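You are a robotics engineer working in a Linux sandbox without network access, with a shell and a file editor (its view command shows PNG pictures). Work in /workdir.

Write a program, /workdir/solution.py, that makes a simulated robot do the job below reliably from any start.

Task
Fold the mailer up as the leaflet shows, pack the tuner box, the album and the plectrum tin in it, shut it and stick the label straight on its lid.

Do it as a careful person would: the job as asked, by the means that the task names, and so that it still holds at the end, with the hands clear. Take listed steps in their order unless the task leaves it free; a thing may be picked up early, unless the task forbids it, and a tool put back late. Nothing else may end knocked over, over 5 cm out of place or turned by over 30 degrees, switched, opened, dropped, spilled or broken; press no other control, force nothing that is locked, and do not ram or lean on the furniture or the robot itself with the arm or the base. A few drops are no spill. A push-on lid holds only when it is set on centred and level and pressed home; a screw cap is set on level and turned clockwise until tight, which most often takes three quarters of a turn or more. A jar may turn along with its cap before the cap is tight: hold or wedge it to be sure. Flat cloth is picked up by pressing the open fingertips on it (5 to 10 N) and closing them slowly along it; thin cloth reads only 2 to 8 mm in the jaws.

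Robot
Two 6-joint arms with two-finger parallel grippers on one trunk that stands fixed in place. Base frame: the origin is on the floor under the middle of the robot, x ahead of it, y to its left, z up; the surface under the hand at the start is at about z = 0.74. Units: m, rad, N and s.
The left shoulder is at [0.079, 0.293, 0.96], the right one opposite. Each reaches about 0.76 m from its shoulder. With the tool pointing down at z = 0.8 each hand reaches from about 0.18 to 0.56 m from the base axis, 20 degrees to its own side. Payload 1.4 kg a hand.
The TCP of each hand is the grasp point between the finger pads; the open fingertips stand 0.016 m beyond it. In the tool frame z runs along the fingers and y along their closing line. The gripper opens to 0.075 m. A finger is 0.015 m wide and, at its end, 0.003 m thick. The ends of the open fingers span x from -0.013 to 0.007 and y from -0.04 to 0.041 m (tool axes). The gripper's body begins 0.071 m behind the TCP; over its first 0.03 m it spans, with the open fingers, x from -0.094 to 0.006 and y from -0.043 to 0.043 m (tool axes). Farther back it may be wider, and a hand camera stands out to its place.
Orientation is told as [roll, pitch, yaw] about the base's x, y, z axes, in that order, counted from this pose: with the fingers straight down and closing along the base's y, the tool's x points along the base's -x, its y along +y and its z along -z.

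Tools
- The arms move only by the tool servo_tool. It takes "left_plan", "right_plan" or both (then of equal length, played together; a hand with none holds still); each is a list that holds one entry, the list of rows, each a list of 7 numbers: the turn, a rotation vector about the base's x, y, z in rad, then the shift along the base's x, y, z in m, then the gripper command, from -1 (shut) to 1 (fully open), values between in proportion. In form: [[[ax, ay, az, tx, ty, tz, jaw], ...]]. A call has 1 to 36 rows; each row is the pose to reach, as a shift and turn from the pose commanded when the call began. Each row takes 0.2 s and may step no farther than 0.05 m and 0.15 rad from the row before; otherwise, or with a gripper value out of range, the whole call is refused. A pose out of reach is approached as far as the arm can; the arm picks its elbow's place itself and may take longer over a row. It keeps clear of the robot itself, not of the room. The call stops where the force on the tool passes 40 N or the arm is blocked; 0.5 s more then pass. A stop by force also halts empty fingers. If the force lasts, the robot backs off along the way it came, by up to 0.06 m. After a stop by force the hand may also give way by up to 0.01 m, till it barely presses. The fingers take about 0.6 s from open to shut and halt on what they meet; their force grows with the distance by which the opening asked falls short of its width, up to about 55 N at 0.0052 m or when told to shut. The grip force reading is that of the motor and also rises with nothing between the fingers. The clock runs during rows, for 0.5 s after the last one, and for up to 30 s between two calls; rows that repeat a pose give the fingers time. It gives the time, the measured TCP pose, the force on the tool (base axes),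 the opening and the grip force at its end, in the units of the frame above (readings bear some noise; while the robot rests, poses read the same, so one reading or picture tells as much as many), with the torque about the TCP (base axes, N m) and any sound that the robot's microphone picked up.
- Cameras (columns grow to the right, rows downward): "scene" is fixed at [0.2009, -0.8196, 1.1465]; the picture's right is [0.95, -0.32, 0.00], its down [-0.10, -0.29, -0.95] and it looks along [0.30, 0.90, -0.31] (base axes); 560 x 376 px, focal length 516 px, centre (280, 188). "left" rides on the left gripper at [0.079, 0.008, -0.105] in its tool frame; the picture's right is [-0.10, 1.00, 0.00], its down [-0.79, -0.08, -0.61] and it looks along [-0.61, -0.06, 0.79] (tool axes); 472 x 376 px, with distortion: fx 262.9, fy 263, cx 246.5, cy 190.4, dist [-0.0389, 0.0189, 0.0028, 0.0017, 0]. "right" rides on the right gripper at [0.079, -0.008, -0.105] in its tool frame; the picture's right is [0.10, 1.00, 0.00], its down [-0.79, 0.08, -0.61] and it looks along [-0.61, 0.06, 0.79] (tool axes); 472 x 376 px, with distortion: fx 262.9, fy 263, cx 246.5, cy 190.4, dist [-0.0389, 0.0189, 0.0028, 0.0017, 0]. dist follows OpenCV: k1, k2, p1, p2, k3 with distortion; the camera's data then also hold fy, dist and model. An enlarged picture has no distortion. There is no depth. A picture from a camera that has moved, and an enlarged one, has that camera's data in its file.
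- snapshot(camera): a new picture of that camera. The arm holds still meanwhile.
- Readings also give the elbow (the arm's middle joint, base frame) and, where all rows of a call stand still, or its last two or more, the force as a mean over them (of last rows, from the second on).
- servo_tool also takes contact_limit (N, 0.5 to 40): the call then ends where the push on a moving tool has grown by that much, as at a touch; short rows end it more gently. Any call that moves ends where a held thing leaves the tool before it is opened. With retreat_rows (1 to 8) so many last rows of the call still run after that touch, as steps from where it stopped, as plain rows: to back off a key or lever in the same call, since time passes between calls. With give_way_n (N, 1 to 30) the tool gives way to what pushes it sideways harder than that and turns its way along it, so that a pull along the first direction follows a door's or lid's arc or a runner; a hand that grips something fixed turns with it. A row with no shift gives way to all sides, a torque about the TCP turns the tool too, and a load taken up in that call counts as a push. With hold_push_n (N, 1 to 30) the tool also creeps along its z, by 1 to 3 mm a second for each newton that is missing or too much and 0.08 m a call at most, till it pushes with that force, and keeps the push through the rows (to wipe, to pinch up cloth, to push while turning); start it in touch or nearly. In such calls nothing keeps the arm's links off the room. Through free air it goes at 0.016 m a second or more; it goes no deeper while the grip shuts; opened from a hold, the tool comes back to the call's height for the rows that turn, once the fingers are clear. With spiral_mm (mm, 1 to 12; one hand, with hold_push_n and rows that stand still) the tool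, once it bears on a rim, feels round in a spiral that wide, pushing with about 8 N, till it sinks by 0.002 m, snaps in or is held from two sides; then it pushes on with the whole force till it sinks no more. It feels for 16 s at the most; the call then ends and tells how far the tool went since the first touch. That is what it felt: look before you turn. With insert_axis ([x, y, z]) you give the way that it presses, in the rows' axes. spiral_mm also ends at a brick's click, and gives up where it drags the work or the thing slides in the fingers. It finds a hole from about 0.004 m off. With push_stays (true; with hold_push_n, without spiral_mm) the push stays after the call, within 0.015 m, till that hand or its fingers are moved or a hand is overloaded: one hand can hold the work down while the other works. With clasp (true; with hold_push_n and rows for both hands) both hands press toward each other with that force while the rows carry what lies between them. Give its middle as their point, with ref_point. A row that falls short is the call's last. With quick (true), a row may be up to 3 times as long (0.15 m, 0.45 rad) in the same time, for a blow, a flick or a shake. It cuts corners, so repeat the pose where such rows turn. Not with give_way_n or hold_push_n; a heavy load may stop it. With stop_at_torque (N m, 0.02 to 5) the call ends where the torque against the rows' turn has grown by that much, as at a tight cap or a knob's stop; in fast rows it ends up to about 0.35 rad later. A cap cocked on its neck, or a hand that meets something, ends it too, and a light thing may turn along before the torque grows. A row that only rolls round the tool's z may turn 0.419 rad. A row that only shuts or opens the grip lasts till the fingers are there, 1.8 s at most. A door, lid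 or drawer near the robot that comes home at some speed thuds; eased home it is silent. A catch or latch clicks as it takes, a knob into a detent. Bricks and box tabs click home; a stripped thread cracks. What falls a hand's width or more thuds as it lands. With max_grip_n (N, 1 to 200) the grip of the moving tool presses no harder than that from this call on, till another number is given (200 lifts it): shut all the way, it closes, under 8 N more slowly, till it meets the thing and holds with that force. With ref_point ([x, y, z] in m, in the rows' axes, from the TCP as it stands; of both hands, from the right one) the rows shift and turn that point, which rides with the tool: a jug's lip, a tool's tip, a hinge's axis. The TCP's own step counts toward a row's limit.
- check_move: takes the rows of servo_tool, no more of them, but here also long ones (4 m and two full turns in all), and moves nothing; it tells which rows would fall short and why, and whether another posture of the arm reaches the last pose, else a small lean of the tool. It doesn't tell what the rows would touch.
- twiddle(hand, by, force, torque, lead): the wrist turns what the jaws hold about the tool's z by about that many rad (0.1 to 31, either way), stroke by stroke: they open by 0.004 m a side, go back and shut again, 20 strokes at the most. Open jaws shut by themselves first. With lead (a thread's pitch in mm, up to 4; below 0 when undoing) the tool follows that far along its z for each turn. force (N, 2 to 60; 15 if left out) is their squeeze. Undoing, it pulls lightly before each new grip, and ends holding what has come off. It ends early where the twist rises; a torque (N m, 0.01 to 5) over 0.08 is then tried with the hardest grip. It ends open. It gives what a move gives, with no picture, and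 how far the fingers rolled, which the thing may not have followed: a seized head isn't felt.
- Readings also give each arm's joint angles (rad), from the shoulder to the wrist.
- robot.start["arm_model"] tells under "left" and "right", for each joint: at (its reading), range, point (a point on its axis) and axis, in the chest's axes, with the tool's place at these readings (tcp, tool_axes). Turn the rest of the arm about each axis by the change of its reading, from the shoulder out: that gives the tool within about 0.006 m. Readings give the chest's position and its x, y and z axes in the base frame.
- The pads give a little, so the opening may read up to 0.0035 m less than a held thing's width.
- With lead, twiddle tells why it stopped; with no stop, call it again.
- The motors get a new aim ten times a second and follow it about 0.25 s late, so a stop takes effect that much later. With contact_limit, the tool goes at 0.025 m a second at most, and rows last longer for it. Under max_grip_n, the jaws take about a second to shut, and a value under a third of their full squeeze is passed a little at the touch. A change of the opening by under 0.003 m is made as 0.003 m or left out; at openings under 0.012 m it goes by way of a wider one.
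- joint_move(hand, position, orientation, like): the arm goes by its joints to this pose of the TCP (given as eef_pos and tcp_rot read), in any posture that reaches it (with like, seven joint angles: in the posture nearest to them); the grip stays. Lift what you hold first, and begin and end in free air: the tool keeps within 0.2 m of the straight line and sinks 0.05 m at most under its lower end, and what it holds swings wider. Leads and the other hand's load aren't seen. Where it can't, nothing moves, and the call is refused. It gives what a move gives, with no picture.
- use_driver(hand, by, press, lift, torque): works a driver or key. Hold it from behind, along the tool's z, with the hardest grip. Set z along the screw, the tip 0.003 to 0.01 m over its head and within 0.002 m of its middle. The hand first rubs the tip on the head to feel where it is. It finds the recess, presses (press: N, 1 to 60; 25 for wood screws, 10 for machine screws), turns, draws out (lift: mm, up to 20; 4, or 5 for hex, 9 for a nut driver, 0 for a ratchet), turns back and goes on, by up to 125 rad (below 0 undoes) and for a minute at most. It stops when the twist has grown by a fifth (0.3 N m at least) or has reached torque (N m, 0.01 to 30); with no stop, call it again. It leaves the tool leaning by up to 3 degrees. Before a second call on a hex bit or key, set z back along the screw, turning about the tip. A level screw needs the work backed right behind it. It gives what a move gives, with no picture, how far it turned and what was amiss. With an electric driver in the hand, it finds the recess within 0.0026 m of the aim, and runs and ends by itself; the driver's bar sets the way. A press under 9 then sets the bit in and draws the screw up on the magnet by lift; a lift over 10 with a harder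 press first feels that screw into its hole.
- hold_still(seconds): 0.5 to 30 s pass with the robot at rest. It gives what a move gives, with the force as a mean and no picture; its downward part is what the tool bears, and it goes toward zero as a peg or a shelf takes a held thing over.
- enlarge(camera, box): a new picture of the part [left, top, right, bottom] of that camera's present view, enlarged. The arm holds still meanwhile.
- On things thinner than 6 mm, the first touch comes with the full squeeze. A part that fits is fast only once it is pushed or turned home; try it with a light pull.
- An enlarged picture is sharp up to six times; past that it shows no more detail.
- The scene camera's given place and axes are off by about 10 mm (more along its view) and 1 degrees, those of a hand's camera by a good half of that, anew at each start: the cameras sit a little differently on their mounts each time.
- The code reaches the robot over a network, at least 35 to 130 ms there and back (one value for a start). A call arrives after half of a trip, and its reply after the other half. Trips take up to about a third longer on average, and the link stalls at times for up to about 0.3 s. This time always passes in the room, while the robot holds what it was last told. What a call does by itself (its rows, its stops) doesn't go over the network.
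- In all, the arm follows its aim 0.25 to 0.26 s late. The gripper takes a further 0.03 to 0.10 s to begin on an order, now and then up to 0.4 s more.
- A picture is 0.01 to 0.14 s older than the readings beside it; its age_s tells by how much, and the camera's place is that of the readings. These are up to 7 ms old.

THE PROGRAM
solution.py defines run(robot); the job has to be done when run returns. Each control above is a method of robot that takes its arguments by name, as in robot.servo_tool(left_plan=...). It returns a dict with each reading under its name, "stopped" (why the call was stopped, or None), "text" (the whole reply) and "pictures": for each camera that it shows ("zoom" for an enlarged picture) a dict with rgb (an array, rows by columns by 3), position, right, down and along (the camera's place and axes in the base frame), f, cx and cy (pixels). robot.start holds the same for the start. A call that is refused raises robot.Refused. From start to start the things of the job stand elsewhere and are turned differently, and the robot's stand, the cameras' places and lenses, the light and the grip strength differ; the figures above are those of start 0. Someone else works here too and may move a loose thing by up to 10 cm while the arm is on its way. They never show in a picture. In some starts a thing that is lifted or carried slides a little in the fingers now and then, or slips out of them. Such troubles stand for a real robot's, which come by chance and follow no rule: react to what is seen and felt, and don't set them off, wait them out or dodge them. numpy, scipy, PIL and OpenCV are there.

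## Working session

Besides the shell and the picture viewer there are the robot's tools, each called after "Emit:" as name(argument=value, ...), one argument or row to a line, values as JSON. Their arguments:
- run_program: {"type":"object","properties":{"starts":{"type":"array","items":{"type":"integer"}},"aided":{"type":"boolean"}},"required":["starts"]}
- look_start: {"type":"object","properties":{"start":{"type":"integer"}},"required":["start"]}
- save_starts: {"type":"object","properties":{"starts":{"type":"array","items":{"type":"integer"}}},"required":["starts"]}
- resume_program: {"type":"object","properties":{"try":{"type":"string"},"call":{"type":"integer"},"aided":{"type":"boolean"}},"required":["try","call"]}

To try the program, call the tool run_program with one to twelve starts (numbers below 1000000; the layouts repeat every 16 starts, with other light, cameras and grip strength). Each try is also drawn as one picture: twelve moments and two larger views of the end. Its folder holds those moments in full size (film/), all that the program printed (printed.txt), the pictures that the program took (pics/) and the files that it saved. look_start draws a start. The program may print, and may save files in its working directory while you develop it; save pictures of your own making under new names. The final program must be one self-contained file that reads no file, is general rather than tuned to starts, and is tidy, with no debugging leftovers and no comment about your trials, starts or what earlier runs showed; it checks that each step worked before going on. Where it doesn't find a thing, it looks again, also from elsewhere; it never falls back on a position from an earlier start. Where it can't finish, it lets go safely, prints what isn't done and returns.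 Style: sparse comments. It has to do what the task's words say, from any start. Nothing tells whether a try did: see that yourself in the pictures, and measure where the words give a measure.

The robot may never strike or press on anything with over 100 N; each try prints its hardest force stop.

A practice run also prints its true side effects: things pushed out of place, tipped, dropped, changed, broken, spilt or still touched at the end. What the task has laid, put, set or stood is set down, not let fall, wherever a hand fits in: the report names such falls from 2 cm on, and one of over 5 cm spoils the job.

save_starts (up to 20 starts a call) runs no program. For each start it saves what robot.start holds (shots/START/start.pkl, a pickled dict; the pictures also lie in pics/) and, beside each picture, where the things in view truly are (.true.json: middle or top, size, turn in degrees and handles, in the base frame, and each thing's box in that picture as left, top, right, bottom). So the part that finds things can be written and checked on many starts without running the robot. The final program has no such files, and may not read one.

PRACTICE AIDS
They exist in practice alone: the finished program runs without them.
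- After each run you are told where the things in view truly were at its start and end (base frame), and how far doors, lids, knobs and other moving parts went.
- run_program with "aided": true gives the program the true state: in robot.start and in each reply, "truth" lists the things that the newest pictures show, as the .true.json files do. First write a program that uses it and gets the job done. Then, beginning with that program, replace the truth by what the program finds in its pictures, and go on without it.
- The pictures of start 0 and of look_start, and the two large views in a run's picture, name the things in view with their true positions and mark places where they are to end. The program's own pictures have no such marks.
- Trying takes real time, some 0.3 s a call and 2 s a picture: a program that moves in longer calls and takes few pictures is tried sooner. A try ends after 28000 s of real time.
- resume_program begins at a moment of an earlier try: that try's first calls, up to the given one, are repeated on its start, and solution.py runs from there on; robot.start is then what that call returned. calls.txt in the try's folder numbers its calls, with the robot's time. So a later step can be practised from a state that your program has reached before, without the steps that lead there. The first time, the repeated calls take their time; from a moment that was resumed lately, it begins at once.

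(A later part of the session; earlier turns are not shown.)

```bash
cd /workdir; cat src/vision.py src/world.py
```

```text
THICK = 0.003
MID = THICK / 2
TABLE = 0.74


def mirrored(half):
    return half + [(u, -v) for u, v in half[::-1]]


def blank_panels():
    """name: (parent, hinge point, hinge axis, outline) of the flat blank, in mm; u runs to the lid, v left."""
    P = {
        "floor": (None, (0, 0), (1, 0), mirrored([(-66.5, 108), (66.5, 108)])),
        "front": ("floor", (-66.5, 0), (0, 1), mirrored([(-119, 3), (-123, 9), (-129, 10.5), (-129, 105), (-66.5, 105)])),
        "back": ("floor", (66.5, 0), (0, -1), mirrored([(66.5, 105), (129.5, 105)])),
        "lid": ("back", (129.5, 0), (0, -1), mirrored([(129.5, 97), (259, 97)])),
        "tuck": ("lid", (259, 0), (0, -1), mirrored([(259, 92), (301, 91.5), (308.5, 89.5), (314, 84), (316, 77)])),
    }
    ear = [(68.5, 105), (68.5, 160), (71, 165), (76, 167), (107, 167), (125.5, 144), (127.5, 105)]
    wing = [(132.5, 97), (137, 112), (149, 127), (165, 140), (185, 150), (233, 150), (251, 97)]
    for s, n in ((1, "l"), (-1, "r")):
        def side(points, k=1):
            return [(k * u, s * v) for u, v in points]
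        P["outer_" + n] = ("floor", (0, 108 * s), (s, 0), side([(-66.5, 108), (-66.5, 171.2), (66.5, 171.2), (66.5, 108)]))
        P["top_" + n] = ("outer_" + n, (0, 171.2 * s), (s, 0), side([(-63, 171.2), (-63, 178), (63, 178), (63, 171.2)]))
        P["inner_" + n] = ("top_" + n, (0, 178 * s), (s, 0), side([(-62, 178), (-60.5, 240), (60.5, 240), (62, 178)]))
        P["fear_" + n] = ("front", (-98, 105 * s), (s, 0), side(ear, -1))
        P["bear_" + n] = ("back", (98, 105 * s), (s, 0), side(ear))
        P["wing_" + n] = ("lid", (193, 97 * s), (s, 0), side(wing))
    return {n: (p, np.array([*h, MID * 1000]) / 1000, unit([*a, 0]), np.array(o) / 1000) for n, (p, h, a, o) in P.items()}


PANELS = blank_panels()
SLOTS = [np.array([(a * 19.3, b * 99.5), (a * 47.7, b * 99.5), (a * 47.7, b * 104), (a * 19.3, b * 104)]) / 1000
         for a in (-1, 1) for b in (-1, 1)]


def panel_poses(angles):
    out = {}
    for n, (parent, point, axis, _) in PANELS.items():
        out[n] = np.eye(4) if parent is None else out[parent] @ turn(axis, point, angles.get(n, 0.0))
    return out


def inside(poly, pts):
    a, b = poly[:, None], np.roll(poly, -1, 0)[:, None]
    x, y = pts[None, :, 0], pts[None, :, 1]
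    cross = (a[..., 1] > y) != (b[..., 1] > y)
    at = a[..., 0] + (y - a[..., 1]) * (b[..., 0] - a[..., 0]) / (b[..., 1] - a[..., 1] + 1e-12)
    return (cross & (x < at)).sum(0) % 2 == 1


def cut_edges(step=0.005):
    """Points along the cut edges: panel, place, direction along the edge, direction away from the card."""
    rows = []
    loops = [(n, p[3], 1) for n, p in PANELS.items()] + [("floor", s, -1) for s in SLOTS]
    for n, poly, sense in loops:
        for a, b in zip(poly, np.roll(poly, -1, 0)):
            t = unit(b - a)
            out = np.array([t[1], -t[0]])
            out = out * sense * (-1 if inside(poly, ((a + b) / 2 + 1e-4 * out)[None])[0] else 1)
            k = max(1, round(np.linalg.norm(b - a) / step))
            pts = a + (b - a) * ((np.arange(k) + 0.5) / k)[:, None]
            if sense > 0:
                pts = pts[~np.any([inside(p[3], pts + 0.0006 * out) for p in PANELS.values()], 0)]
            rows += [(n, [*p, MID], [*t, 0], [*out, 0]) for p in pts]
    return [np.array(c) for c in zip(*rows)]


EDGE_PANEL, EDGE_AT, EDGE_ALONG, EDGE_OUT = cut_edges()


class View:
    """A picture with its camera; T is the camera's pose as the robot reports it."""

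    def __init__(self, pic):
        self.rgb = np.asarray(pic["rgb"])
        U, _, V = np.linalg.svd(np.array([pic["right"], pic["down"], pic["along"]]).T)
        self.T = pose(U @ V, pic["position"])
        self.f = np.array([pic["f"], pic.get("fy", pic["f"])])
        self.c = np.array([pic["cx"], pic["cy"]]) - 0.5
        self.dist = np.array(pic.get("dist", [0.0] * 5), float)
        self.size = np.array(self.rgb.shape[1::-1])
        im = cv2.GaussianBlur(self.rgb.astype(np.float32), (0, 0), 0.6)
        self.im = im
        self.yellow = np.minimum(im[..., 0], im[..., 1] * 1.25) - 1.6 * im[..., 2]
        self.blocked = np.zeros(self.rgb.shape[:2], np.uint8)

    def project(self, Q):
        """Pixels of points given in the camera's frame."""
        p = Q[..., :2] / np.maximum(Q[..., 2:], 1e-3)
        x, y = p[..., 0], p[..., 1]
        k1, k2, p1, p2, _ = self.dist
        r = np.minimum(x * x + y * y, 2.5)
        g = 1 + k1 * r + k2 * r * r
        p = np.stack([x * g + 2 * p1 * x * y + p2 * (r + 2 * x * x), y * g + p1 * (r + 2 * y * y) + 2 * p2 * x * y], -1)
        return p * self.f + self.c

    def rays(self, px):
        K = np.array([[self.f[0], 0, self.c[0]], [0, self.f[1], self.c[1]], [0, 0, 1]])
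        p = cv2.undistortPoints(np.asarray(px, float).reshape(-1, 1, 2), K, self.dist).reshape(-1, 2)
        return np.c_[p, np.ones(len(p))]

    def sample(self, im, px):
        px = np.asarray(px, np.float32)
        grid = px if px.ndim == 3 else px[None]
        out = cv2.remap(im, grid[..., 0], grid[..., 1], cv2.INTER_LINEAR, borderMode=cv2.BORDER_REPLICATE)
        return out if px.ndim == 3 else out[0]

    def free(self, px, margin=3):
        ok = np.all((px > margin) & (px < self.size - 1 - margin), -1)
        return ok & (self.sample(self.blocked, np.clip(px, -9, 999)) == 0)


def visible_edges(view, C, angles):
    """Edge points of the faces turned to a camera, for C = the mailer's pose in that camera's frame."""
    poses = {n: C @ T for n, T in panel_poses(angles).items()}
    at = EDGE_AT.copy()
    Q, keep = np.zeros_like(at), np.ones(len(at), bool)
    along, out = np.zeros_like(at), np.zeros_like(at)
    for n, T in poses.items():
        m = EDGE_PANEL == n
        eye = inv(T)[:3, 3]
        at[m, 2] += MID * np.sign(eye[2] - MID)
        Q[m], along[m], out[m] = app(T, at[m]), EDGE_ALONG[m] @ T[:3, :3].T, EDGE_OUT[m] @ T[:3, :3].T
        keep[m] = abs(eye[2] - MID) > 0.12 * np.linalg.norm(Q[m], axis=1)
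    px = view.project(Q)
    keep &= (Q[:, 2] > 0.03) & view.free(px)
    for n, T in poses.items():
        eye, q = inv(T)[:3, 3], app(inv(T), Q)
        t = (MID - eye[2]) / (q[:, 2] - eye[2] + 1e-12)
        hit = (t > 0) & ((1 - t) * np.linalg.norm(Q, axis=1) > 0.002) & (EDGE_PANEL != n)
        keep &= ~(hit & inside(PANELS[n][3], (eye + t[:, None] * (q - eye))[:, :2]))
    t = view.project(Q + 1e-4 * along) - px
    normal = np.c_[t[:, 1], -t[:, 0]] / (np.linalg.norm(t, axis=1)[:, None] + 1e-12)
    normal *= np.sign(np.sum(normal * (view.project(Q + 1e-4 * out) - px), 1))[:, None]
    return EDGE_PANEL[keep], at[keep], px[keep], normal[keep]


def find_steps(view, px, normal, reach):
    """Along each normal, the nearest clear step from card to something else."""
    s = np.arange(-reach - 2, reach + 2.01, 0.5)
    line = px[:, None] + s[None, :, None] * normal[:, None]
    y = view.sample(view.yellow, line)
    drop = (y[:, :-4] - y[:, 4:]) / (np.maximum(y[:, :-4], 0) + 25) * (y[:, :-4] > 12)
    slope = (y[:, :-4] - y[:, 4:]) * (drop > 0.2) * view.free(line[:, 2:-2], 1)
    s = s[2:-2]
    k = np.clip(np.argmax(slope * np.exp(-0.5 * (s / (0.6 * reach)) ** 2), 1), 1, len(s) - 2)
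    i = np.arange(len(px))
    for _ in range(3):
        k = np.clip(k + (slope[i, k + 1] > slope[i, k]) - (slope[i, k - 1] > slope[i, k]), 1, len(s) - 2)
    a, b, c = slope[i, k - 1], slope[i, k], slope[i, k + 1]
    sub = np.clip(0.25 * (c - a) / np.maximum(2 * b - a - c, 1e-6), -0.5, 0.5)
    return px + (s[k] + sub)[:, None] * normal, b > 0


def nudge(T, x):
    return T @ pose(rv(x[3:6]), x[:3])


def place_edges(names, at, angles):
    poses, P = panel_poses(angles), np.zeros_like(at)
    for n in set(names):
        P[names == n] = app(poses[n], at[names == n])
    return P


def fit_view(view, C0, angles, reaches=(24, 14, 8, 5, 3), sigma=(0.02, 0.08)):
    """The mailer's pose in one camera's frame, its covariance and the share of edges found."""
    x, scale = np.zeros(6), np.repeat(sigma, 3)
    for reach in reaches:
        names, at, px, normal = visible_edges(view, nudge(C0, x), angles)
        if len(px) < 30:
            return C0, np.diag(scale ** 2), 0.0
        seen, ok = find_steps(view, px, normal, reach)
        P, seen, normal = place_edges(names[ok], at[ok], angles), seen[ok], normal[ok]

        def res(x):
            return np.r_[np.sum((view.project(app(nudge(C0, x), P)) - seen) * normal, 1), x / scale]
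        r = least_squares(res, x, loss="cauchy", f_scale=reach / 5, x_scale=scale, max_nfev=15)
        x = r.x
    return nudge(C0, x), 4 * np.linalg.inv(r.jac.T @ r.jac + np.diag(scale ** -2.0)), np.sum(np.abs(r.fun[:-6]) < 1) / len(px)


def card_mask(view):
    r, g, b = np.moveaxis(view.im, 2, 0)
    warm = (r > 60) & (r > 0.9 * g) & (g > 0.55 * r) & (b < 0.8 * g) & (view.blocked == 0)
    if warm.sum() < 500:
        return warm, warm
    ratio = np.clip(b / (g + 1), 0, 1)
    cut = cv2.threshold((ratio[warm] * 255).astype(np.uint8), 0, 1, cv2.THRESH_OTSU)[0] / 255
    card = warm & (ratio < np.clip(cut, 0.3, 0.52))
    return card, warm & ~card


def find_blank(view, step=0.004):
    """Coarse pose of the flat blank on the table, by matching its shape against the yellow."""
    x, y = np.meshgrid(np.arange(-0.1, 1.05, step), np.arange(-0.7, 0.6, step), indexing="ij")
    Q = app(inv(view.T), np.stack([x, y, 0 * x + TABLE + THICK], -1))
    px = view.project(Q)
    card, table = card_mask(view)
    seen = view.free(px) & (Q[..., 2] > 0.05) & (np.linalg.norm(Q[..., :2], axis=-1) < 1.3 * Q[..., 2])
    votes = (view.sample(card.astype(np.float32) - table, px) * seen).astype(np.float32)
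    n, best = int(0.34 / step), (-np.inf, None)
    for yaw in np.arange(-60, 61, 3) * D:
        R, shape = rv(Z * yaw), np.zeros((2 * n + 1, 2 * n + 1), np.float32)
        for p in PANELS.values():
            cv2.fillPoly(shape, [np.round(((p[3] @ R[:2, :2].T)[:, ::-1] / step + n) * 16).astype(np.int32)], 1, shift=4)
        score = cv2.matchTemplate(votes, shape, cv2.TM_CCORR)
        i, j = np.unravel_index(score.argmax(), score.shape)
        if score[i, j] > best[0]:
            best = score[i, j], pose(R, [x[i + n, 0], y[0, j + n], TABLE])
    return best[1]


FINGER_OUTLINE = np.array([[5.6, 18.5, -54], [5.3, 7.8, -27.7], [5, 3.3, -0.6], [5, 0.5, 0], [-7.3, 0.5, 0], [-32.7, 1.2, -30]]) / 1000


def finger_edges(view, camera, width, reach):
    """The fingers' silhouettes: model points, where they are seen and the normals there."""
    P, along = [], []
    for s in (-1, 1):
        W = (FINGER_OUTLINE + [0, width / 2, 0]) * [1, s, 1]
        for a, b, n in zip(W, W[1:], (10, 12, 2, 4, 14)):
            P.append(a + (b - a) * ((np.arange(n) + 0.5) / n)[:, None])
            along.append(np.tile(unit(b - a) * s, (n, 1)))
    P, along, C = np.vstack(P), np.vstack(along), inv(camera)
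    px = view.project(app(C, P))
    t = view.project(app(C, P + 1e-4 * along)) - px
    normal = np.c_[-t[:, 1], t[:, 0]] / np.linalg.norm(t, axis=1)[:, None]
    s = np.arange(-reach - 1.5, reach + 1.51, 0.5)
    y = view.sample(view.im.mean(2), px[:, None] + s[None, :, None] * normal[:, None])
    slope = y[:, 4:] - y[:, :-4]
    slope, s = slope * (slope > 0.25 * y[:, 4:]), s[2:-2]
    i, k = np.arange(len(px)), np.clip(slope.argmax(1), 1, len(s) - 2)
    a, b, c = slope[i, k - 1], slope[i, k], slope[i, k + 1]
    sub = np.clip(0.25 * (c - a) / np.maximum(2 * b - a - c, 1e-6), -0.5, 0.5)
    return P[b > 8], (px + (s[k] + sub)[:, None] * normal)[b > 8], normal[b > 8]


MOUNT_SIGMA = np.array([0.0035, 0.0035, 0.006, 0.007, 0.007, 0.007])


def fit_mount(views):
    """The hand camera's mount error, from where the open fingers appear in its pictures."""
    x = np.zeros(6)
    for reach in (16, 10, 5, 3, 2):
        found = [(v, *finger_edges(v, nudge(v.on_hand, x), v.width, reach)) for v in views]

        def res(x):
            e = [np.sum((v.project(app(inv(nudge(v.on_hand, x)), P)) - seen) * n, 1) for v, P, seen, n in found]
            return np.r_[np.concatenate(e) * 2 / np.sqrt(len(views)), x / MOUNT_SIGMA]
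        x = least_squares(res, x, loss="cauchy", f_scale=reach / 2.5, x_scale=MOUNT_SIGMA).x
    return x


def block(view, solids, grow=4):
    """Marks the pixels that these convex pieces hide."""
    mask = np.zeros_like(view.blocked)
    for S in solids:
        Q = app(inv(view.T), S)
        Q = Q[Q[:, 2] > 0.02]
        if len(Q) > 2:
            cv2.fillConvexPoly(mask, cv2.convexHull(np.clip(view.project(Q), -3000, 3000).astype(np.int32)), 1)
    view.blocked |= cv2.dilate(mask, np.ones((2 * grow + 1,) * 2, np.uint8))


class Failed(Exception):
    """A step could not be done."""


STAND = np.array(slab(-0.12, 0.15, -0.42, 0.42, 0.835) + slab(-0.12, 0.15, -0.42, 0.42, 0.895))


class World(Body):
    """The robot with its cameras and what it knows of the mailer."""

    def __init__(self, robot):
        super().__init__(robot)
        self.M = None  # the mailer's floor on the table
        self.angles = {}
        self.scene_fix = np.zeros(6)
        self.scene = None

    def picture(self, camera, box=None):
        r = self.robot.snapshot(camera=camera) if box is None else self.robot.enlarge(camera=camera, box=box)
        view = View(next(iter(r["pictures"].values())))
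        view.arm = self.arms.get(camera)
        view.nominal = view.T
        if view.arm:
            view.on_hand, view.width = inv(view.arm.reported) @ view.T, view.arm.width
            view.q = view.arm.q - view.arm.zero
        self.place_view(view)
        return view

    def place_view(self, view):
        arm = view.arm
        view.T = arm.chain.fk(view.q + arm.zero) @ nudge(view.on_hand, arm.mount) if arm else nudge(view.nominal, self.scene_fix)
        view.blocked[:] = 0
        for a in self.arms.values():
            hand, links = a.solids()
            block(view, hand[:-2] if a is arm else hand + links, 5)
        if not arm:
            block(view, [STAND])

    def scene_zoom(self, points, margin=0.02):
        """An enlarged scene picture that takes in these points."""
        full = self.scene
        Q = app(inv(nudge(full.nominal, self.scene_fix)), np.array(points))
        px = full.project(Q)
        half = np.ptp(px, axis=0) / 2 + margin / Q[:, 2].mean() * full.f[0]
        half = min(max(np.max(half / full.size), 0.085), 0.5) * full.size
        mid = np.clip((px.max(0) + px.min(0)) / 2, half, full.size - half)
        if half[0] > 0.45 * full.size[0]:
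            return self.picture("scene")
        return self.picture("scene", [int(v) for v in (*(mid - half), *(mid + half))])

    def corners(self, names=PANELS):
        poses = panel_poses(self.angles)
        return np.vstack([app(self.M @ poses[n], np.c_[PANELS[n][3], np.full(len(PANELS[n][3]), MID)]) for n in names])

    def calibrate(self, sights):
        """Joint zero errors of both arms and the blank's place, from hand pictures of the flat blank."""
        M0 = self.M

        def unpack(x):
            return nudge(M0, [x[0], x[1], x[2], 0, 0, x[3]]), {self.left: x[4:10], self.right: x[10:16]}

        weights = []
        for view, C, cov in sights:
            tip = app(inv(C) @ inv(view.on_hand), [0, 0, -0.1])
            G = np.block([[np.eye(3), np.cross(np.eye(3), tip)], [np.zeros((3, 3)), np.eye(3)]])
            noise = G @ np.diag([0.0008] * 3 + [0.003] * 3) ** 2 @ G.T
            weights.append(np.linalg.cholesky(np.linalg.inv(cov + noise)).T)
        scale = np.r_[0.05, 0.05, 0.001, 0.2, [0.025] * 12, [0.004] * 6]

        def mount(arm, x):
            turned = x[16:19] if arm is self.left else x[19:22]
            m = arm.mount + np.r_[0, 0, 0, turned]
            m[:3] -= np.cross(turned, [0, 0, 0.13])
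            return m

        def res(x):
            M, zero = unpack(x)
            e = []
            for (view, C, _), W in zip(sights, weights):
                T = view.arm.chain.fk(view.q + zero[view.arm]) @ nudge(view.on_hand, mount(view.arm, x))
                E = inv(C) @ inv(T) @ M
                e.append(W @ np.r_[E[:3, 3], logr(E[:3, :3])])
            return np.r_[np.concatenate(e), x / scale]
        r = least_squares(res, np.zeros(22), loss="soft_l1", x_scale=scale)
        self.M, zero = unpack(r.x)
        return zero, {a: mount(a, r.x) for a in zero}, np.median(np.abs(r.fun[:-22]))

    def survey(self):
        """Finds the blank and calibrates the arms and cameras on it."""
        L, R = self.left, self.right
        self.scene = self.picture("scene")
        self.move({a: Way(self.home(a), 0.075) for a in (L, R)})
        sights, views = [], {L: [], R: []}
        for a in (R, L):
            self.move({a: Way(tool([-0.25, -0.25 * a.side, -1], [-1, 0.35 * a.side, 0], [0.35, 0.04 * a.side, 0.93]))})
            views[a].append(self.picture(a.name))
            view = views[a][0]
            a.mount = fit_mount(views[a])
            self.place_view(view)
            C, cov, share = fit_view(view, inv(view.T) @ find_blank(view), {})
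            if share > 0.4:
                sights.append((view, C, cov))
            self.move({a: Way(self.home(a))})
        if not sights:
            raise Failed("the blank was not found")
        M = sights[0][0].T @ sights[0][1]
        self.M = pose(rv(Z * np.arctan2(M[1, 0], M[0, 0])), [*M[:2, 3], TABLE])
        for a in (R, L):
            s = a.side
            for z, x, p in (([0.1, -0.2, -1], [-1, 0.1, 0], [0.03, 0.10, 0.10]), ([0.3, -0.3, -1], [-0.1, 1, 0], [0.0, -0.03, 0.10]),
                            ([0.5, -0.6, -1], [0.4, 1, 0], [0.1, 0.02, 0.13]), ([0, -0.7, -1], [-1, 0.2, 0], [0.06, 0.03, 0.10]),
                            ([-0.1, 0.1, -1], [-0.5, -1, 0], [0.0, 0.16, 0.11])):
                flip = [1, s, 1]
                place = app(self.M, np.multiply(p, flip))
                place[:2] = max(place[0], 0.33), s * max(s * place[1], -0.05)
                T = tool(np.multiply(z, flip), np.multiply(x, flip), place)
                if a.chain.ik(T, margin=0.08)[1] > 1e-3:
                    continue
                self.move({a: Way(T)})
                view = self.picture(a.name)
                views[a].append(view)
                C, cov, share = fit_view(view, inv(view.T) @ self.M, {})
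                if share < 0.5:
                    C, cov, share = fit_view(view, inv(view.T) @ find_blank(view), {})
                if share > 0.45:
                    sights.append((view, C, cov))
            self.move({a: Way(self.home(a))})
            a.mount = fit_mount(views[a])
        self.sights = sights
        zero, mount, self.misfit = self.calibrate(sights)
        for a in (L, R):
            a.zero, a.mount = zero[a], mount[a]
            a.read(self.reply)
            a.rest()
        self.calibrate_scene()
        self.shares = len(sights)

    def calibrate_scene(self):
        view = self.scene_zoom(self.corners(), 0.04)
        best = (0, None)
        for C0 in (inv(view.T) @ self.M, inv(view.T) @ find_blank(view)):
            C, _, share = fit_view(view, C0, {}, sigma=(0.03, 0.03))
            best = max(best, (share, C), key=lambda b: b[0])
        self.scene_share = best[0]
        if best[0] > 0.3:
            E = inv(view.nominal) @ self.M @ inv(best[1])
            self.scene_fix = np.r_[E[:3, 3], logr(E[:3, :3])]

    def home(self, a):
        return tool([0, 0, -1], [-1, 0.3 * a.side, 0], [0.33, 0.27 * a.side, 0.95])
```

```bash
cd /workdir; cat src/plan.py src/dev.py; cat mk.sh last.sh lay.py lib.py; cat exp/e20.py exp/e21.py
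```

```text
def surface(solid, step):
    """Points on the edges and faces of a piece given by two four-cornered ends."""
    a, b = solid[:4], solid[4:]
    spans = (a[0] - a[2], b[0] - b[2]), (a[0] - a[1], b[0] - b[1]), a - b
    i, j, k = np.meshgrid(*[np.linspace(0, 1, int(np.linalg.norm(s, axis=1).max() / step) + 2) for s in spans])
    on = (i % 1 == 0) | (j % 1 == 0) | (k % 1 == 0)
    i, j, k = i[on, None], j[on, None], k[on, None]
    ends = [(1 - i) * ((1 - j) * e[0] + j * e[1]) + i * ((1 - j) * e[2] + j * e[3]) for e in (a, b)]
    return (1 - k) * ends[0] + k * ends[1]


def panel_points(outline, step=0.011):
    rim = [a + (b - a) * t for a, b in zip(outline, np.roll(outline, -1, 0))
           for t in np.linspace(0, 1, int(np.linalg.norm(b - a) / 0.007) + 1, endpoint=False)]
    grid = np.stack(np.meshgrid(*map(np.arange, outline.min(0) + step / 2, outline.max(0), (step, step))), -1).reshape(-1, 2)
    P = np.vstack([rim, grid[inside(outline, grid)]])
    return np.c_[P, np.full(len(P), MID)]


PANEL_POINTS = {n: panel_points(p[3]) for n, p in PANELS.items()}
STAND_POINTS = surface(np.array(slab(0.11, 0.15, -0.42, 0.42, 0.835) + slab(0.11, 0.15, -0.42, 0.42, 0.895)), 0.02)
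WRIST = np.array([-0.044, 0, -0.182])
NOTHING = np.zeros((0, 3))


def box_distance(P, low, high):
    d = np.maximum(np.subtract(low, P), P - high)
    return np.linalg.norm(np.maximum(d, 0), axis=-1) + np.minimum(d.max(-1), 0)


def rod_distance(P, a, b):
    a, d = a[:, None], (b - a)[:, None]
    t = np.clip(np.sum((P - a) * d, -1) / np.sum(d * d, -1), 0, 1)
    return np.linalg.norm(P - a - t[..., None] * d, axis=-1)


def arm_distance(R, t, joints, width, points):
    """Distances of points from the hand and forearm, for a batch of postures."""
    P = (points - t[:, None]) @ R
    x, y, z = P[..., 0], np.abs(P[..., 1]) - width / 2, P[..., 2]
    cuts = np.array(FINGER[::-1]).T
    sides = np.stack([x - 0.006, 0.72 * (np.interp(z, cuts[0], cuts[1]) - x), -y, y - np.interp(z, cuts[0], cuts[2]), z, -0.085 - z], -1)
    finger = np.linalg.norm(np.maximum(sides, 0), axis=-1) + np.minimum(sides.max(-1), 0)
    half = max(0.046, width / 2 + 0.03)
    wrist = t + R @ WRIST
    return np.min([
        finger, box_distance(P, (-0.098, -half, -0.11), (0.006, half, -0.085)),
        box_distance(P, (-0.02, -0.02, -0.15), (0.11, 0.02, -0.115)),
        rod_distance(points, t + R @ [-0.05, 0, -0.125], wrist) - 0.038,
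        rod_distance(points, wrist, joints[:, 3]) - 0.045, np.linalg.norm(points - joints[:, 3:4], axis=-1) - 0.06,
        rod_distance(points, joints[:, 3], joints[:, 2]) - 0.042], 0)


def arm_points(arm, q, width):
    R, t, joints, _ = arm.chain.batch(q[None])
    T, wrist = pose(R[0], t[0]), t[0] + R[0] @ WRIST
    rods = [(app(T, [-0.05, 0, -0.125]), wrist, 0.038), (wrist, joints[0, 3], 0.045), (joints[0, 3], joints[0, 2], 0.042)]
    return np.vstack([app(T, surface(s, 0.028)) for s in hand_solids(width)]
                     + [a + (b - a) * k + r * BALL for a, b, r in rods for k in (0, 0.33, 0.67, 1)] + [joints[0, 3] + 0.06 * BALL])


class Aim:
    """What one waypoint asks: the hand's point `on` at `at`, leanings (tool axis, direction, weight) and room."""

    def __init__(self, at, on=(0, 0, 0), leans=(), opening=0.0, push=NO_PUSH, things=NOTHING, other=NOTHING,
                 firm=1.0, room=0.014, touch=True):
        self.at, self.on, self.leans, self.opening = np.array(at, float), np.array(on, float), leans, opening
        self.push, self.things, self.firm, self.room, self.touch = np.array(push, float), things, firm, room, touch
        self.robot = np.vstack([STAND_POINTS, other])
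        self.robot_room = np.r_[np.full(len(STAND_POINTS), 0.025), np.full(len(other), 0.036)]
        self.corners = np.vstack(hand_solids(opening))


def motor_angles(arm, Q, push):
    R, t, joints, axes = arm.chain.batch(Q)
    return Q - arm.zero + np.cross(axes, t[:, None] - joints) @ push / KP


def aim_errors(arm, aim, q):
    """Weighted shortfalls of one waypoint at q and at small steps from it."""
    Q = q + np.vstack([np.zeros(6), 1e-4 * np.eye(6)])
    R, t, joints, _ = arm.chain.batch(Q)
    motor = motor_angles(arm, Q, aim.push)
    out = [(t + R @ aim.on - aim.at) * aim.firm / 0.001]
    out += [(R @ a - b) * w if np.ndim(b) else ((R @ a)[:, 2:] - b) * w for a, b, w in aim.leans]
    out.append(np.maximum(np.maximum(arm.chain.lo - motor, motor - arm.chain.hi) + 0.09, 0) * 60)
    out.append(np.maximum(Q[:, 2:3] - 2.65, 0) * 15 + np.maximum(0.95 - np.minimum(Q, motor)[:, 2:3], 0) * 25)
    lowest = TABLE + (np.minimum(-0.25 * aim.corners[:, 2] - 0.006, 0.014) if aim.touch else aim.room)
    out.append(np.maximum(lowest - (aim.corners @ R[:, 2].T).T - t[:, 2:], 0) / 0.003)
    reach = np.linalg.norm(aim.things - t[0] - R[0] @ aim.on, axis=1)
    room = np.clip(0.35 * reach - 0.009, -0.008 if aim.touch else aim.room, aim.room)
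    for state, points, room, scale in (((R, t, joints), aim.things, room, 0.004),
                                       (arm.chain.batch(motor)[:3], aim.robot, aim.robot_room, 0.003)):
        short = room - arm_distance(*[s[:1] for s in state], aim.opening, points)[0]
        worst = np.argsort(-short)[:min(np.sum(short > 0), 40)]
        weight = 1 / (scale * (1 + 0.25 * np.arange(len(worst))))
        out.append((room[worst] - arm_distance(*state, aim.opening, points[worst])) * weight)
    out = np.hstack(out)
    return out[0], (out[1:] - out[0]).T / 1e-4


def solve(arm, aims, Q, smooth=2.0, rounds=25, fixed=()):
    """Joint angles that best meet a row of aims, and what they still cost."""
    n = len(aims)
    S = np.kron(np.diff(np.eye(n), axis=0), np.eye(6)) * smooth
    S = S.T @ S
    free = np.array([k not in fixed for k in range(n)])

    def weigh(Q):
        parts = [aim_errors(arm, a, q) if f else (np.zeros(6), 1e5 * np.eye(6)) for a, q, f in zip(aims, Q, free)]
        return sum(e @ e for e, _ in parts) + Q.ravel() @ S @ Q.ravel(), parts
    (cost, parts), damp = weigh(Q), 100.0
    for _ in range(rounds):
        H, g = S + damp * np.eye(6 * n), S @ Q.ravel()
        for k, (e, J) in enumerate(parts):
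            H[6 * k:6 * k + 6, 6 * k:6 * k + 6] += J.T @ J
            g[6 * k:6 * k + 6] += J.T @ e
        step = np.linalg.solve(H, -g).reshape(n, 6)
        new = Q + step / np.maximum(1, np.abs(step).max(1, keepdims=True) / 0.3)
        for _ in range(2):
            new[free] = pull_in(arm, aims, new, [(e + J @ d)[:3] for (e, J), d in zip(parts, new - Q)])[free]
        trial = weigh(new)
        if trial[0] < cost:
            done = cost - trial[0] < 0.004 * cost + 0.01 and damp < 50
            Q, (cost, parts), damp = new, trial, max(damp / 4, 0.5)
            if done:
                break
        elif damp > 2e4:
            break
        else:
            damp *= 6
    return Q, [e @ e for e, _ in parts], cost


def pull_in(arm, aims, Q, errors):
    """Takes the curvature out of a step, so that each point lies where the linear step meant it to."""
    R, t, joints, axes = arm.chain.batch(Q)
    p = t + np.einsum("kij,kj->ki", R, [a.on for a in aims])
    want = np.array([a.at + e * 0.001 / a.firm for a, e in zip(aims, errors)])
    J = np.cross(axes, p[:, None] - joints)
    return Q + (J @ np.linalg.solve(J.transpose(0, 2, 1) @ J + 1e-4 * np.eye(3), (want - p)[..., None]))[..., 0]


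class Plan:
    """The cheapest of several ways (lists of aims) to do one thing."""

    def __init__(self, arm, choices, seeds=((0, -1.3), (0, 0), (0, 1.3)), smooth=2.0):
        self.arm, starts = arm, []
        for k, aims in enumerate(choices):
            bare = [Aim(a.at, a.on, a.leans, a.opening, a.push, firm=a.firm) for a in aims]
            d = aims[0].at - arm.chain.point[0]
            for swing, roll in seeds:
                Q = [np.array([np.arctan2(d[1], d[0]), 0.4, 1.5, 1.0, np.pi / 2 + swing, roll])]
                for a in bare:
                    Q.append(solve(arm, [a], Q[-1][None], rounds=12)[0][0])
                Q = np.array(Q[1:])
                if all(j != k or np.abs(Q - P).max() > 0.25 for _, j, P in starts):
                    Q, _, cost = solve(arm, aims, Q, smooth, 6)
                    starts.append((cost, k, Q))
        ends = [(solve(arm, choices[k], Q, smooth), k) for _, k, Q in sorted(starts, key=lambda s: s[0])[:3]]
        (self.Q, self.costs, self.cost), self.choice = min(ends, key=lambda e: e[0][2])
        self.aims = choices[self.choice]
        self.poses = [arm.chain.fk(q) for q in self.Q]

    def swept(self, which=slice(None)):
        """The points that this arm's motors are told to pass."""
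        return np.vstack([arm_points(self.arm, motor_angles(self.arm, q[None], a.push)[0], a.opening)
                          for q, a in zip(self.Q[which], self.aims[which])])


def clearance(arm, Q, width, points):
    return arm_distance(*arm.chain.batch(Q)[:3], width, points).min(1) if len(points) else np.ones(len(Q))


def between(Q, n):
    return np.vstack([np.linspace(a, b, n, endpoint=False) for a, b in zip(Q, Q[1:])] + [Q[-1]])


def route(arm, q0, q1, opening, things, other, room=0.025):
    """Postures that lead from q0 to q1 clear of everything, and the least room they leave."""
    A, B = arm.chain.fk(q0)[:3, 3], arm.chain.fk(q1)[:3, 3]
    n = int(np.clip(max(np.linalg.norm(B - A) / 0.03, np.abs(q1 - q0).max() / 0.2), 3, 12)) + 2
    t = np.linspace(0, 1, n)[:, None]
    ends = clearance(arm, np.array([q0, q1]), opening, things)
    best = (-np.inf, None)
    for bulge in ([0, 0, 0.02], [0, 0, 0.08], [-0.06, 0, 0.08], [-0.03, 0.1 * arm.side, 0.08], [0, 0, 0.16]):
        P = A + t * (B - A) + np.sqrt(np.abs(np.sin(np.pi * t))) * bulge
        Q = q0 + t * (q1 - q0)
        Q[1:-1] = [arm.chain.ik(pose(arm.chain.fk(q)[:3, :3], p), q, 0.1)[0] for q, p in zip(Q[1:-1], P[1:-1])]
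        aims = [Aim(p, opening=opening, things=things, other=other, firm=0.02, room=room, touch=False) for p in P]
        Q = solve(arm, aims, Q, 6.0, 12, (0, n - 1))[0]
        fine = between(Q, 3)
        least = min(clearance(arm, fine, opening, things).min() - min(ends.min(), 0.012) + 0.012,
                    clearance(arm, fine[2:-2], opening, aims[0].robot).min() + 0.002)
        best = max(best, (least, Q), key=lambda b: b[0])
        if least > 0.009:
            break
    return best[1], best[0]


import pickle, base64, zlib, copy
np.set_printoptions(suppress=True,linewidth=200)
_f=[]
def log(*a):
    if not _f: _f.append(open('log.txt','w'))
    _f[0].write(' '.join(map(str,a))+'\n'); _f[0].flush()
SHORT={'front wall':'front','back wall':'back','lid':'lid','tuck flap':'tuck'}
for _s in ('left','right'):
    for _a,_b in (('outer wall','outer'),('wall top','top'),('inner wall','inner'),('front ear','fear'),('back ear','bear'),('lid wing','wing'),('wing','wing')):
        SHORT[_s+' '+_a]=_b+'_'+_s[0]
def tangles(truth):
    return {SHORT.get(t['name'][7:],t['name'][7:]):t['now'] for t in truth or [] if 'now' in t}
def truthM(t):
    t={x['name']:x for x in t}; m=t['mailer']
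    return pose(rv(Z*(m['yaw']+90)*D),[*m['centre'][:2],0.74])
class Tap:
    def __init__(s,robot,n=0): s.r=robot; s.n=n; s.start=robot.start; s.Refused=robot.Refused; s.truth=robot.start.get('truth'); s.b=None; s.keep=True; s.time=0
    def __getattr__(s,k):
        f=getattr(s.r,k)
        def g(**kw):
            r=f(**kw); s.n+=1
            s.truth=r.get('truth',s.truth); s.time=r.get('time_s',s.time)
            if r.get('stopped'): log('  !! call',s.n,'stopped:',str(r['stopped'])[:150])
            for l in r['text'].split('\n'):
                if any(w in l.lower() for w in('sound','heard','click','thud','out of reach')) and k!='check_move': log('  !! call',s.n,l[:200])
            if r.get('pictures') and s.keep and k in('snapshot','enlarge'):
                pickle.dump(dict(n=s.n,kw=kw,pic=next(iter(r['pictures'].values())),truth=r.get('truth'),state=state_of(s.b) if s.b else None),open('shot%04d.pkl'%s.n,'wb'))
            return r
        return g
def plain(o):
    if isinstance(o,View): return ('View',{k:(v.name if k=='arm' and v else v) for k,v in o.__dict__.items() if k not in('rgb','im','yellow','blocked')})
    if isinstance(o,dict) and any(isinstance(v,Block) for v in o.values()): return ('Blocks',{k:v.__dict__ for k,v in o.items()})
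    return o
def state_of(b):
    d={k:plain(v) for k,v in b.__dict__.items() if k not in('robot','arms','left','right','reply','sights')}
    d['reply']={k:v for k,v in b.reply.items() if k not in('pictures','truth')}
    d['arms']={h:dict(a.__dict__,chain=a.chain.__dict__) for h,a in b.arms.items()}
    d['n']=getattr(b.robot,'n',0)
    return copy.deepcopy(d)
def restore(d,robot=None,cls=None):
    cls=cls or globals().get('Job',World)
    b=cls.__new__(cls); b.__dict__.update(d); b.arms={}
    for h,x in d['arms'].items():
        a=Arm.__new__(Arm); a.lever=np.zeros(3); a.__dict__.update(x); a.chain=Chain.__new__(Chain); a.chain.__dict__.update(x['chain']); b.arms[h]=a
    b.left,b.right=b.arms['left'],b.arms['right']
    for k,v in d.items():
        if isinstance(v,tuple) and v and isinstance(v[0],str) and v[0]=='View':
            w=View.__new__(View); w.__dict__.update(v[1]); w.arm=b.arms.get(w.arm); setattr(b,k,w)
        if isinstance(v,tuple) and v and isinstance(v[0],str) and v[0]=='Blocks': setattr(b,k,{n:Block(**x) for n,x in v[1].items()})
    if robot is not None: b.robot=Tap(robot,d['n']); b.robot.b=b
    return b
def begin(robot):
    if 'STATE' in globals(): return restore(pickle.loads(zlib.decompress(base64.b64decode(STATE))),robot)
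    t=Tap(robot); t.b=globals().get('Job',World)(t); return t.b
def save(b,name):
    pickle.dump(state_of(b),open(name+'.state','wb')); log('== saved',name,'call',b.robot.n,'t',b.robot.time)
def tshow(b,tag=''):
    t=b.robot.truth or []
    log('   ',b.robot.n,tag,{k:v for k,v in tangles(t).items() if abs(v)>0.4},*[(x['centre'],x['yaw'],x['tilt']) for x in t if x['name']=='mailer'])
def mshow(b,a,tag=''):
    M=b.M; f=lambda T:(app(inv(M),T[:3,3])*1000).round(1)
    log(b.robot.n,tag,a.name[0],'goal',f(a.goal),'at',f(a.at),'rot',(M[:3,:3].T@logr(a.at[:3,:3]@a.goal[:3,:3].T)/D).round(1),'F',(M[:3,:3].T@a.force).round(1),'w',a.width,{k:v for k,v in tangles(b.robot.truth).items() if abs(v)>0.4})
def zoom(b,P,w=0.2,tag=''):
    v=b.scene_zoom([app(b.M,P)],w/3); tshow(b,tag); return v

def gauge(b,truth=None):
    """ties truth to the robot's frame"""
    b.G=b.M@inv(truthM(truth or b.robot.truth)); cheat(b,b.robot.start.get('truth') or []); cheat(b)
def cheat(b,truth=None):
    truth=b.robot.truth if truth is None else truth
    for t in truth:
        T=b.G@pose(rv(Z*t.get('yaw',0)*D),[*t.get('centre',[0,0])[:2],TABLE])
        if t['name']=='mailer': b.M=b.G@truthM(truth)
        if t['name'] in('tuner box','album','plectrum tin'): b.items[t['name']]=Block(T,t['size'])
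        if t['name']=='label' and not len(b.fixed):
            if (T[0,1]<0): T=T@pose(rv(Z*np.pi),[0,0,0])
            b.fixed=np.vstack([Block(T@pose(np.eye(3),[0,0.026,0]),[0.12,0.118,0.075]).points(),Block(T@pose(np.eye(3),[0,0,0.073]),[0.076,0.114,0.002]).points()]); b.label=T
    b.angles.update({k:v*D for k,v in tangles(truth).items()})
def peek(b,P=(0,0,0.05),w=0.5,tag=''):
    zoom(b,P,w,tag); cheat(b)

_send=Body.send; _t=[]
def _traced(b,rows,**o):
    r=_send(b,rows,**o)
    if not _t: _t.append(open('trace.txt','w'))
    if b.M is not None:
        f=lambda T:(app(inv(b.M),T[:3,3])*1000).round(1); g=lambda v:(b.M[:3,:3].T@v).round(1)
        for h in rows:
            a=b.arms[h]; print(b.robot.n,h[0],'goal',f(a.goal),'at',f(a.at),'cmd',f(a.cmd),'push',g(a.push),'F',g(a.force),'w',a.width,'q',(a.q/D).round(1),{k:v for k,v in tangles(b.robot.truth).items() if abs(v)>0.7},file=_t[0],flush=True)
    return r
Body.send=_traced

def steps(b,p,keys,tag,**o):
    for k in keys:
        ok=b.follow(p,k if isinstance(k,(list,range)) else [k],**o); mshow(b,p.arm,(tag,k))
        if not ok: raise Failed(tag)
#!/bin/bash
# mk.sh exp.py [runs/NNN_startS/name.state]
cd /workdir; cat $(cat srcs) $1 > solution.py
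if [ -n "$2" ]; then python3 -c "
import base64,zlib,pickle,sys
d=open('$2','rb').read(); print('STATE=',repr(base64.b64encode(zlib.compress(d)).decode())); print('resume at call',pickle.loads(d)['n'],file=sys.stderr)" >> solution.py; fi
python3 -m py_compile /workdir/solution.py
#!/bin/bash
# last.sh cols scale [pattern] : log and montage of the newest run
R=${R:-$(ls -dt /workdir/runs/*/ | head -1)}; echo $R; [ -z "$Q" ] && cut -c1-${W:-260} $R/log.txt | tail -${N:-60}; tail -5 $R/printed.txt | cut -c1-300
python3 /workdir/mont.py /workdir/pics/m.png ${1:-3} ${2:-0.8} $(ls $R/pics/*.png | grep -v /000_ | grep -E "${3:-.}" | tail -${K:-12})
from lib import *
def layout(s):
    T={}
    for f in glob.glob(f'/workdir/shots/{s}/pics/*.true.json'):
        for t in json.load(open(f))['things']: T[t['name']]=t
    return T
def setup(s,b=None):
    b=b or offline(s); T=layout(s); b.G=np.eye(4); cheat(b,list(T.values())); return b
if __name__=='__main__':
    ims=[]
    for s in range(16):
        b=setup(s); im=np.full((270,400,3),255,np.uint8)
        px=lambda P:np.round((np.c_[-P[:,1],-P[:,0]]*380+[200,320])*16).astype(np.int32)
        for n,T in panel_poses({}).items():
            o=PANELS[n][3]; cv2.polylines(im,[px(app(b.M@T,np.c_[o,0*o[:,0]]))],True,(0,140,200),1,cv2.LINE_AA,4)
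        for n,it in b.items.items(): cv2.polylines(im,[cv2.convexHull(px(it.corners()))],True,(0,130,0),1,cv2.LINE_AA,4)
        if len(b.fixed):
            for p in px(b.fixed): cv2.circle(im,tuple((p//16).tolist()),0,(90,90,90),-1)
            cv2.polylines(im,[cv2.convexHull(px(Block(b.label,[0.076,0.114,0.001]).corners()))],True,(0,0,255),1,cv2.LINE_AA,4)
        cv2.line(im,(0,320-57),(400,320-57),(0,0,0)); cv2.line(im,(200,250),(200,270),(0,0,0))
        cv2.putText(im,str(s),(3,14),0,0.45,(0,0,0)); cv2.rectangle(im,(0,0),(399,269),(150,150,150)); ims.append(im)
    mont(ims,4)
import pickle,glob,os,sys,json,time
for _n in open('/workdir/srcs').read().split(): exec(open('/workdir/'+_n).read())
np.set_printoptions(suppress=True,linewidth=200,precision=2)
def log(*a): print(*a)
def draw(view,C,angles,sc=1):
    im=cv2.resize(view.rgb[:,:,::-1],None,fx=sc,fy=sc,interpolation=cv2.INTER_CUBIC)
    n,at,px,nm=visible_edges(view,C,angles)
    for p in px: cv2.circle(im,tuple(np.round((p+0.5)*sc-0.5).astype(int).tolist()),1,(255,0,0),-1)
    return im
def mont(ims,cols,out='/workdir/pics/m.png'):
    H=max(i.shape[0] for i in ims);W=max(i.shape[1] for i in ims)
    M=np.zeros((H*((len(ims)+cols-1)//cols),W*cols,3),np.uint8)
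    for k,i in enumerate(ims): M[k//cols*H:k//cols*H+i.shape[0],k%cols*W:k%cols*W+i.shape[1]]=i
    cv2.imwrite(out,M)
def sketch(items,M,views=('top','side','front'),S=900,W=400,H=380,label=''):
    """items: list of ('arm',arm,q,width) / ('box',M,angles) / ('pts',P)"""
    out=[]
    for vw in views:
        A={'top':np.array([[0,-1,0],[-1,0,0]]),'side':np.array([[1,0,0],[0,0,-1]]),'front':np.array([[0,-1,0],[0,0,-1]])}[vw]
        c={'top':[0.04,0,0],'side':[0.03,0,0.16],'front':[0,0,0.16]}[vw]
        im=np.full((H,W,3),255,np.uint8)
        px=lambda P:np.round(((app(inv(M),P)-c)@A.T*S+[W/2,H/2])*16).astype(np.int32)
        for it in items:
            if it[0]=='box':
                for n,T in panel_poses(it[2]).items():
                    o=PANELS[n][3]; cv2.polylines(im,[px(app(it[1]@T,np.c_[o,0*o[:,0]+MID]))],True,(0,140,200),1,cv2.LINE_AA,4)
            elif it[0]=='pts':
                for p in px(it[1]): cv2.circle(im,tuple((p//16).tolist()),0,(90,90,90),-1)
            else:
                h,l=it[1].solids(it[2],it[3])
                for s in h+l[2:]: cv2.polylines(im,[cv2.convexHull(px(s))],True,(200,0,0) if it[1].side>0 else (0,130,0),1,cv2.LINE_AA,4)
        cv2.putText(im,label,(3,14),0,0.45,(0,0,0)); cv2.rectangle(im,(0,0),(W-1,H-1),(150,150,150)); out.append(im)
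    return out
def offline(start=3):
    class Rb: pass
    r=Rb(); r.start=pickle.load(open(f'/workdir/shots/{start}/start.pkl','rb'))
    return globals().get('Job',World)(r)
def pshow(p,M):
    for a,T,c,q in zip(p.aims,p.poses,p.costs,p.Q):
        R=M[:3,:3].T@T[:3,:3]
        print('  at',(app(inv(M),a.at)*1000).round(0),'z',R[:,2],'x',R[:,0],'cost %.1f'%c,'q',(q/D).round(0))
def shot(path):
    d=pickle.load(open(path,'rb')); b=restore(d['state']); cam=d['kw']['camera']
    class Rb:
        def snapshot(s,**k): return {'pictures':{0:d['pic']}}
        enlarge=snapshot
    b.robot=Rb(); v=b.picture(cam); v.truth=d['truth']; return b,v
def steps(b,p,keys,tag,**o):
    for k in keys:
        ok=b.follow(p,k if isinstance(k,(list,range)) else [k],**o); mshow(b,p.arm,(tag,k))
        if not ok: raise Failed(tag)
def run(robot):
    b=begin(robot); L,R=b.left,b.right
    for n in PANELS: b.angles.setdefault(n,0.0)
    p=b.front_plan()
    h=b.plan_hold(R,[(0.03,-0.03)],b.things(front=90*D),p.swept(slice(0,12)),b.way(-1,0)*5); log(p.cost,h.cost)
    b.hold(h); save(b,'held'); b.catch(p)
    steps(b,p,[[5,6],[7,8],9],'hook',speed=0.005); peek(b); assert b.angles['front']>0.8
    steps(b,p,[10,11],'grasp'); b.move({L:Way()},hold=3); peek(b)
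    b.lift_off(R,h.poses[0]); b.park(R)
    steps(b,p,[12,13,14,15,16],'over',speed=0.005); peek(b,(-0.05,0,0.03),0.4); save(b,'over')
    b.robot.hold_still(seconds=10); tshow(b)
    steps(b,p,[[15,14,13],12],'back',speed=0.008)
    T=L.goal; d=np.array([-0.025,0.012,0]); b.move({L:Way(shift(T,d),push=NO_PUSH,speed=0.008)}); b.settle(L); peek(b)
    b.move({L:Way(opening=0.035)},hold=3); b.move({L:Way(shift(L.goal,-0.06*L.goal[:3,2]))}); peek(b); save(b,'front'); assert b.angles['front']>1
    p=b.front_ear_plan(L); q=b.back_ear_plan(L)
    h=b.plan_hold(R,[(0.045,-0.03),(0.045,-0.06),(0.045,-0.09)],b.things(),np.vstack([p.swept(),q.swept()]),b.way(0,1)*2); log(p.cost,q.cost,h.cost,h.choice)
    b.hold(h); b.approach(p)
    steps(b,p,[1,2],'grasp'); b.move({L:Way()},hold=3); peek(b)
    steps(b,p,[[3,4],[5,6],[7,8],9],'roll'); peek(b,(-0.05,0.05,0.03),0.4)
    b.robot.hold_still(seconds=3)
    steps(b,p,[[8,7,6]],'roll'); b.move({L:Way(opening=0.03)},hold=3); steps(b,p,[10],'off',speed=0.02); peek(b); save(b,'fear')
    p=b.back_ear_plan(L); b.catch(p)
    steps(b,p,[[5,6],[7,8],[9,10],[11,12]],'ear',speed=0.006); peek(b,(0.05,0.05,0.03),0.4)
    b.robot.hold_still(seconds=3)
    steps(b,p,[[11,10,9,8]],'off',loaded=False); b.move({L:Way(shift(L.goal,0.04*Z))}); peek(b); save(b,'bear')
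def run(robot):
    b=begin(robot); L,R=b.left,b.right
    for n in PANELS: b.angles.setdefault(n,0.0)
    for a,panel,edge,out in ((L,'front',(-0.129,0.06),(-1,0)),(L,'bear_l',(0.09,0.167),(0,1)),(L,'inner_l',(0,0.24),(0,1)),(R,'inner_r',(0,-0.24),(0,-1))):
        if a is R: b.park(L)
        p=b.prise_plan(a,panel,edge,out); log(panel,p.cost,np.round(p.costs),(p.Q[-1]/D).round())
        b.prise(p); zoom(b,(*edge,0.03),0.25)
        b.move({a:Way(opening=0.075,push=NO_PUSH)},max_grip_n=200); a.lever=np.zeros(3); a.rest()
        b.move({a:Way(shift(a.goal,0.04*Z))}); cheat(b); tshow(b)
        if panel=='front': save(b,'prised')
    peek(b)
```

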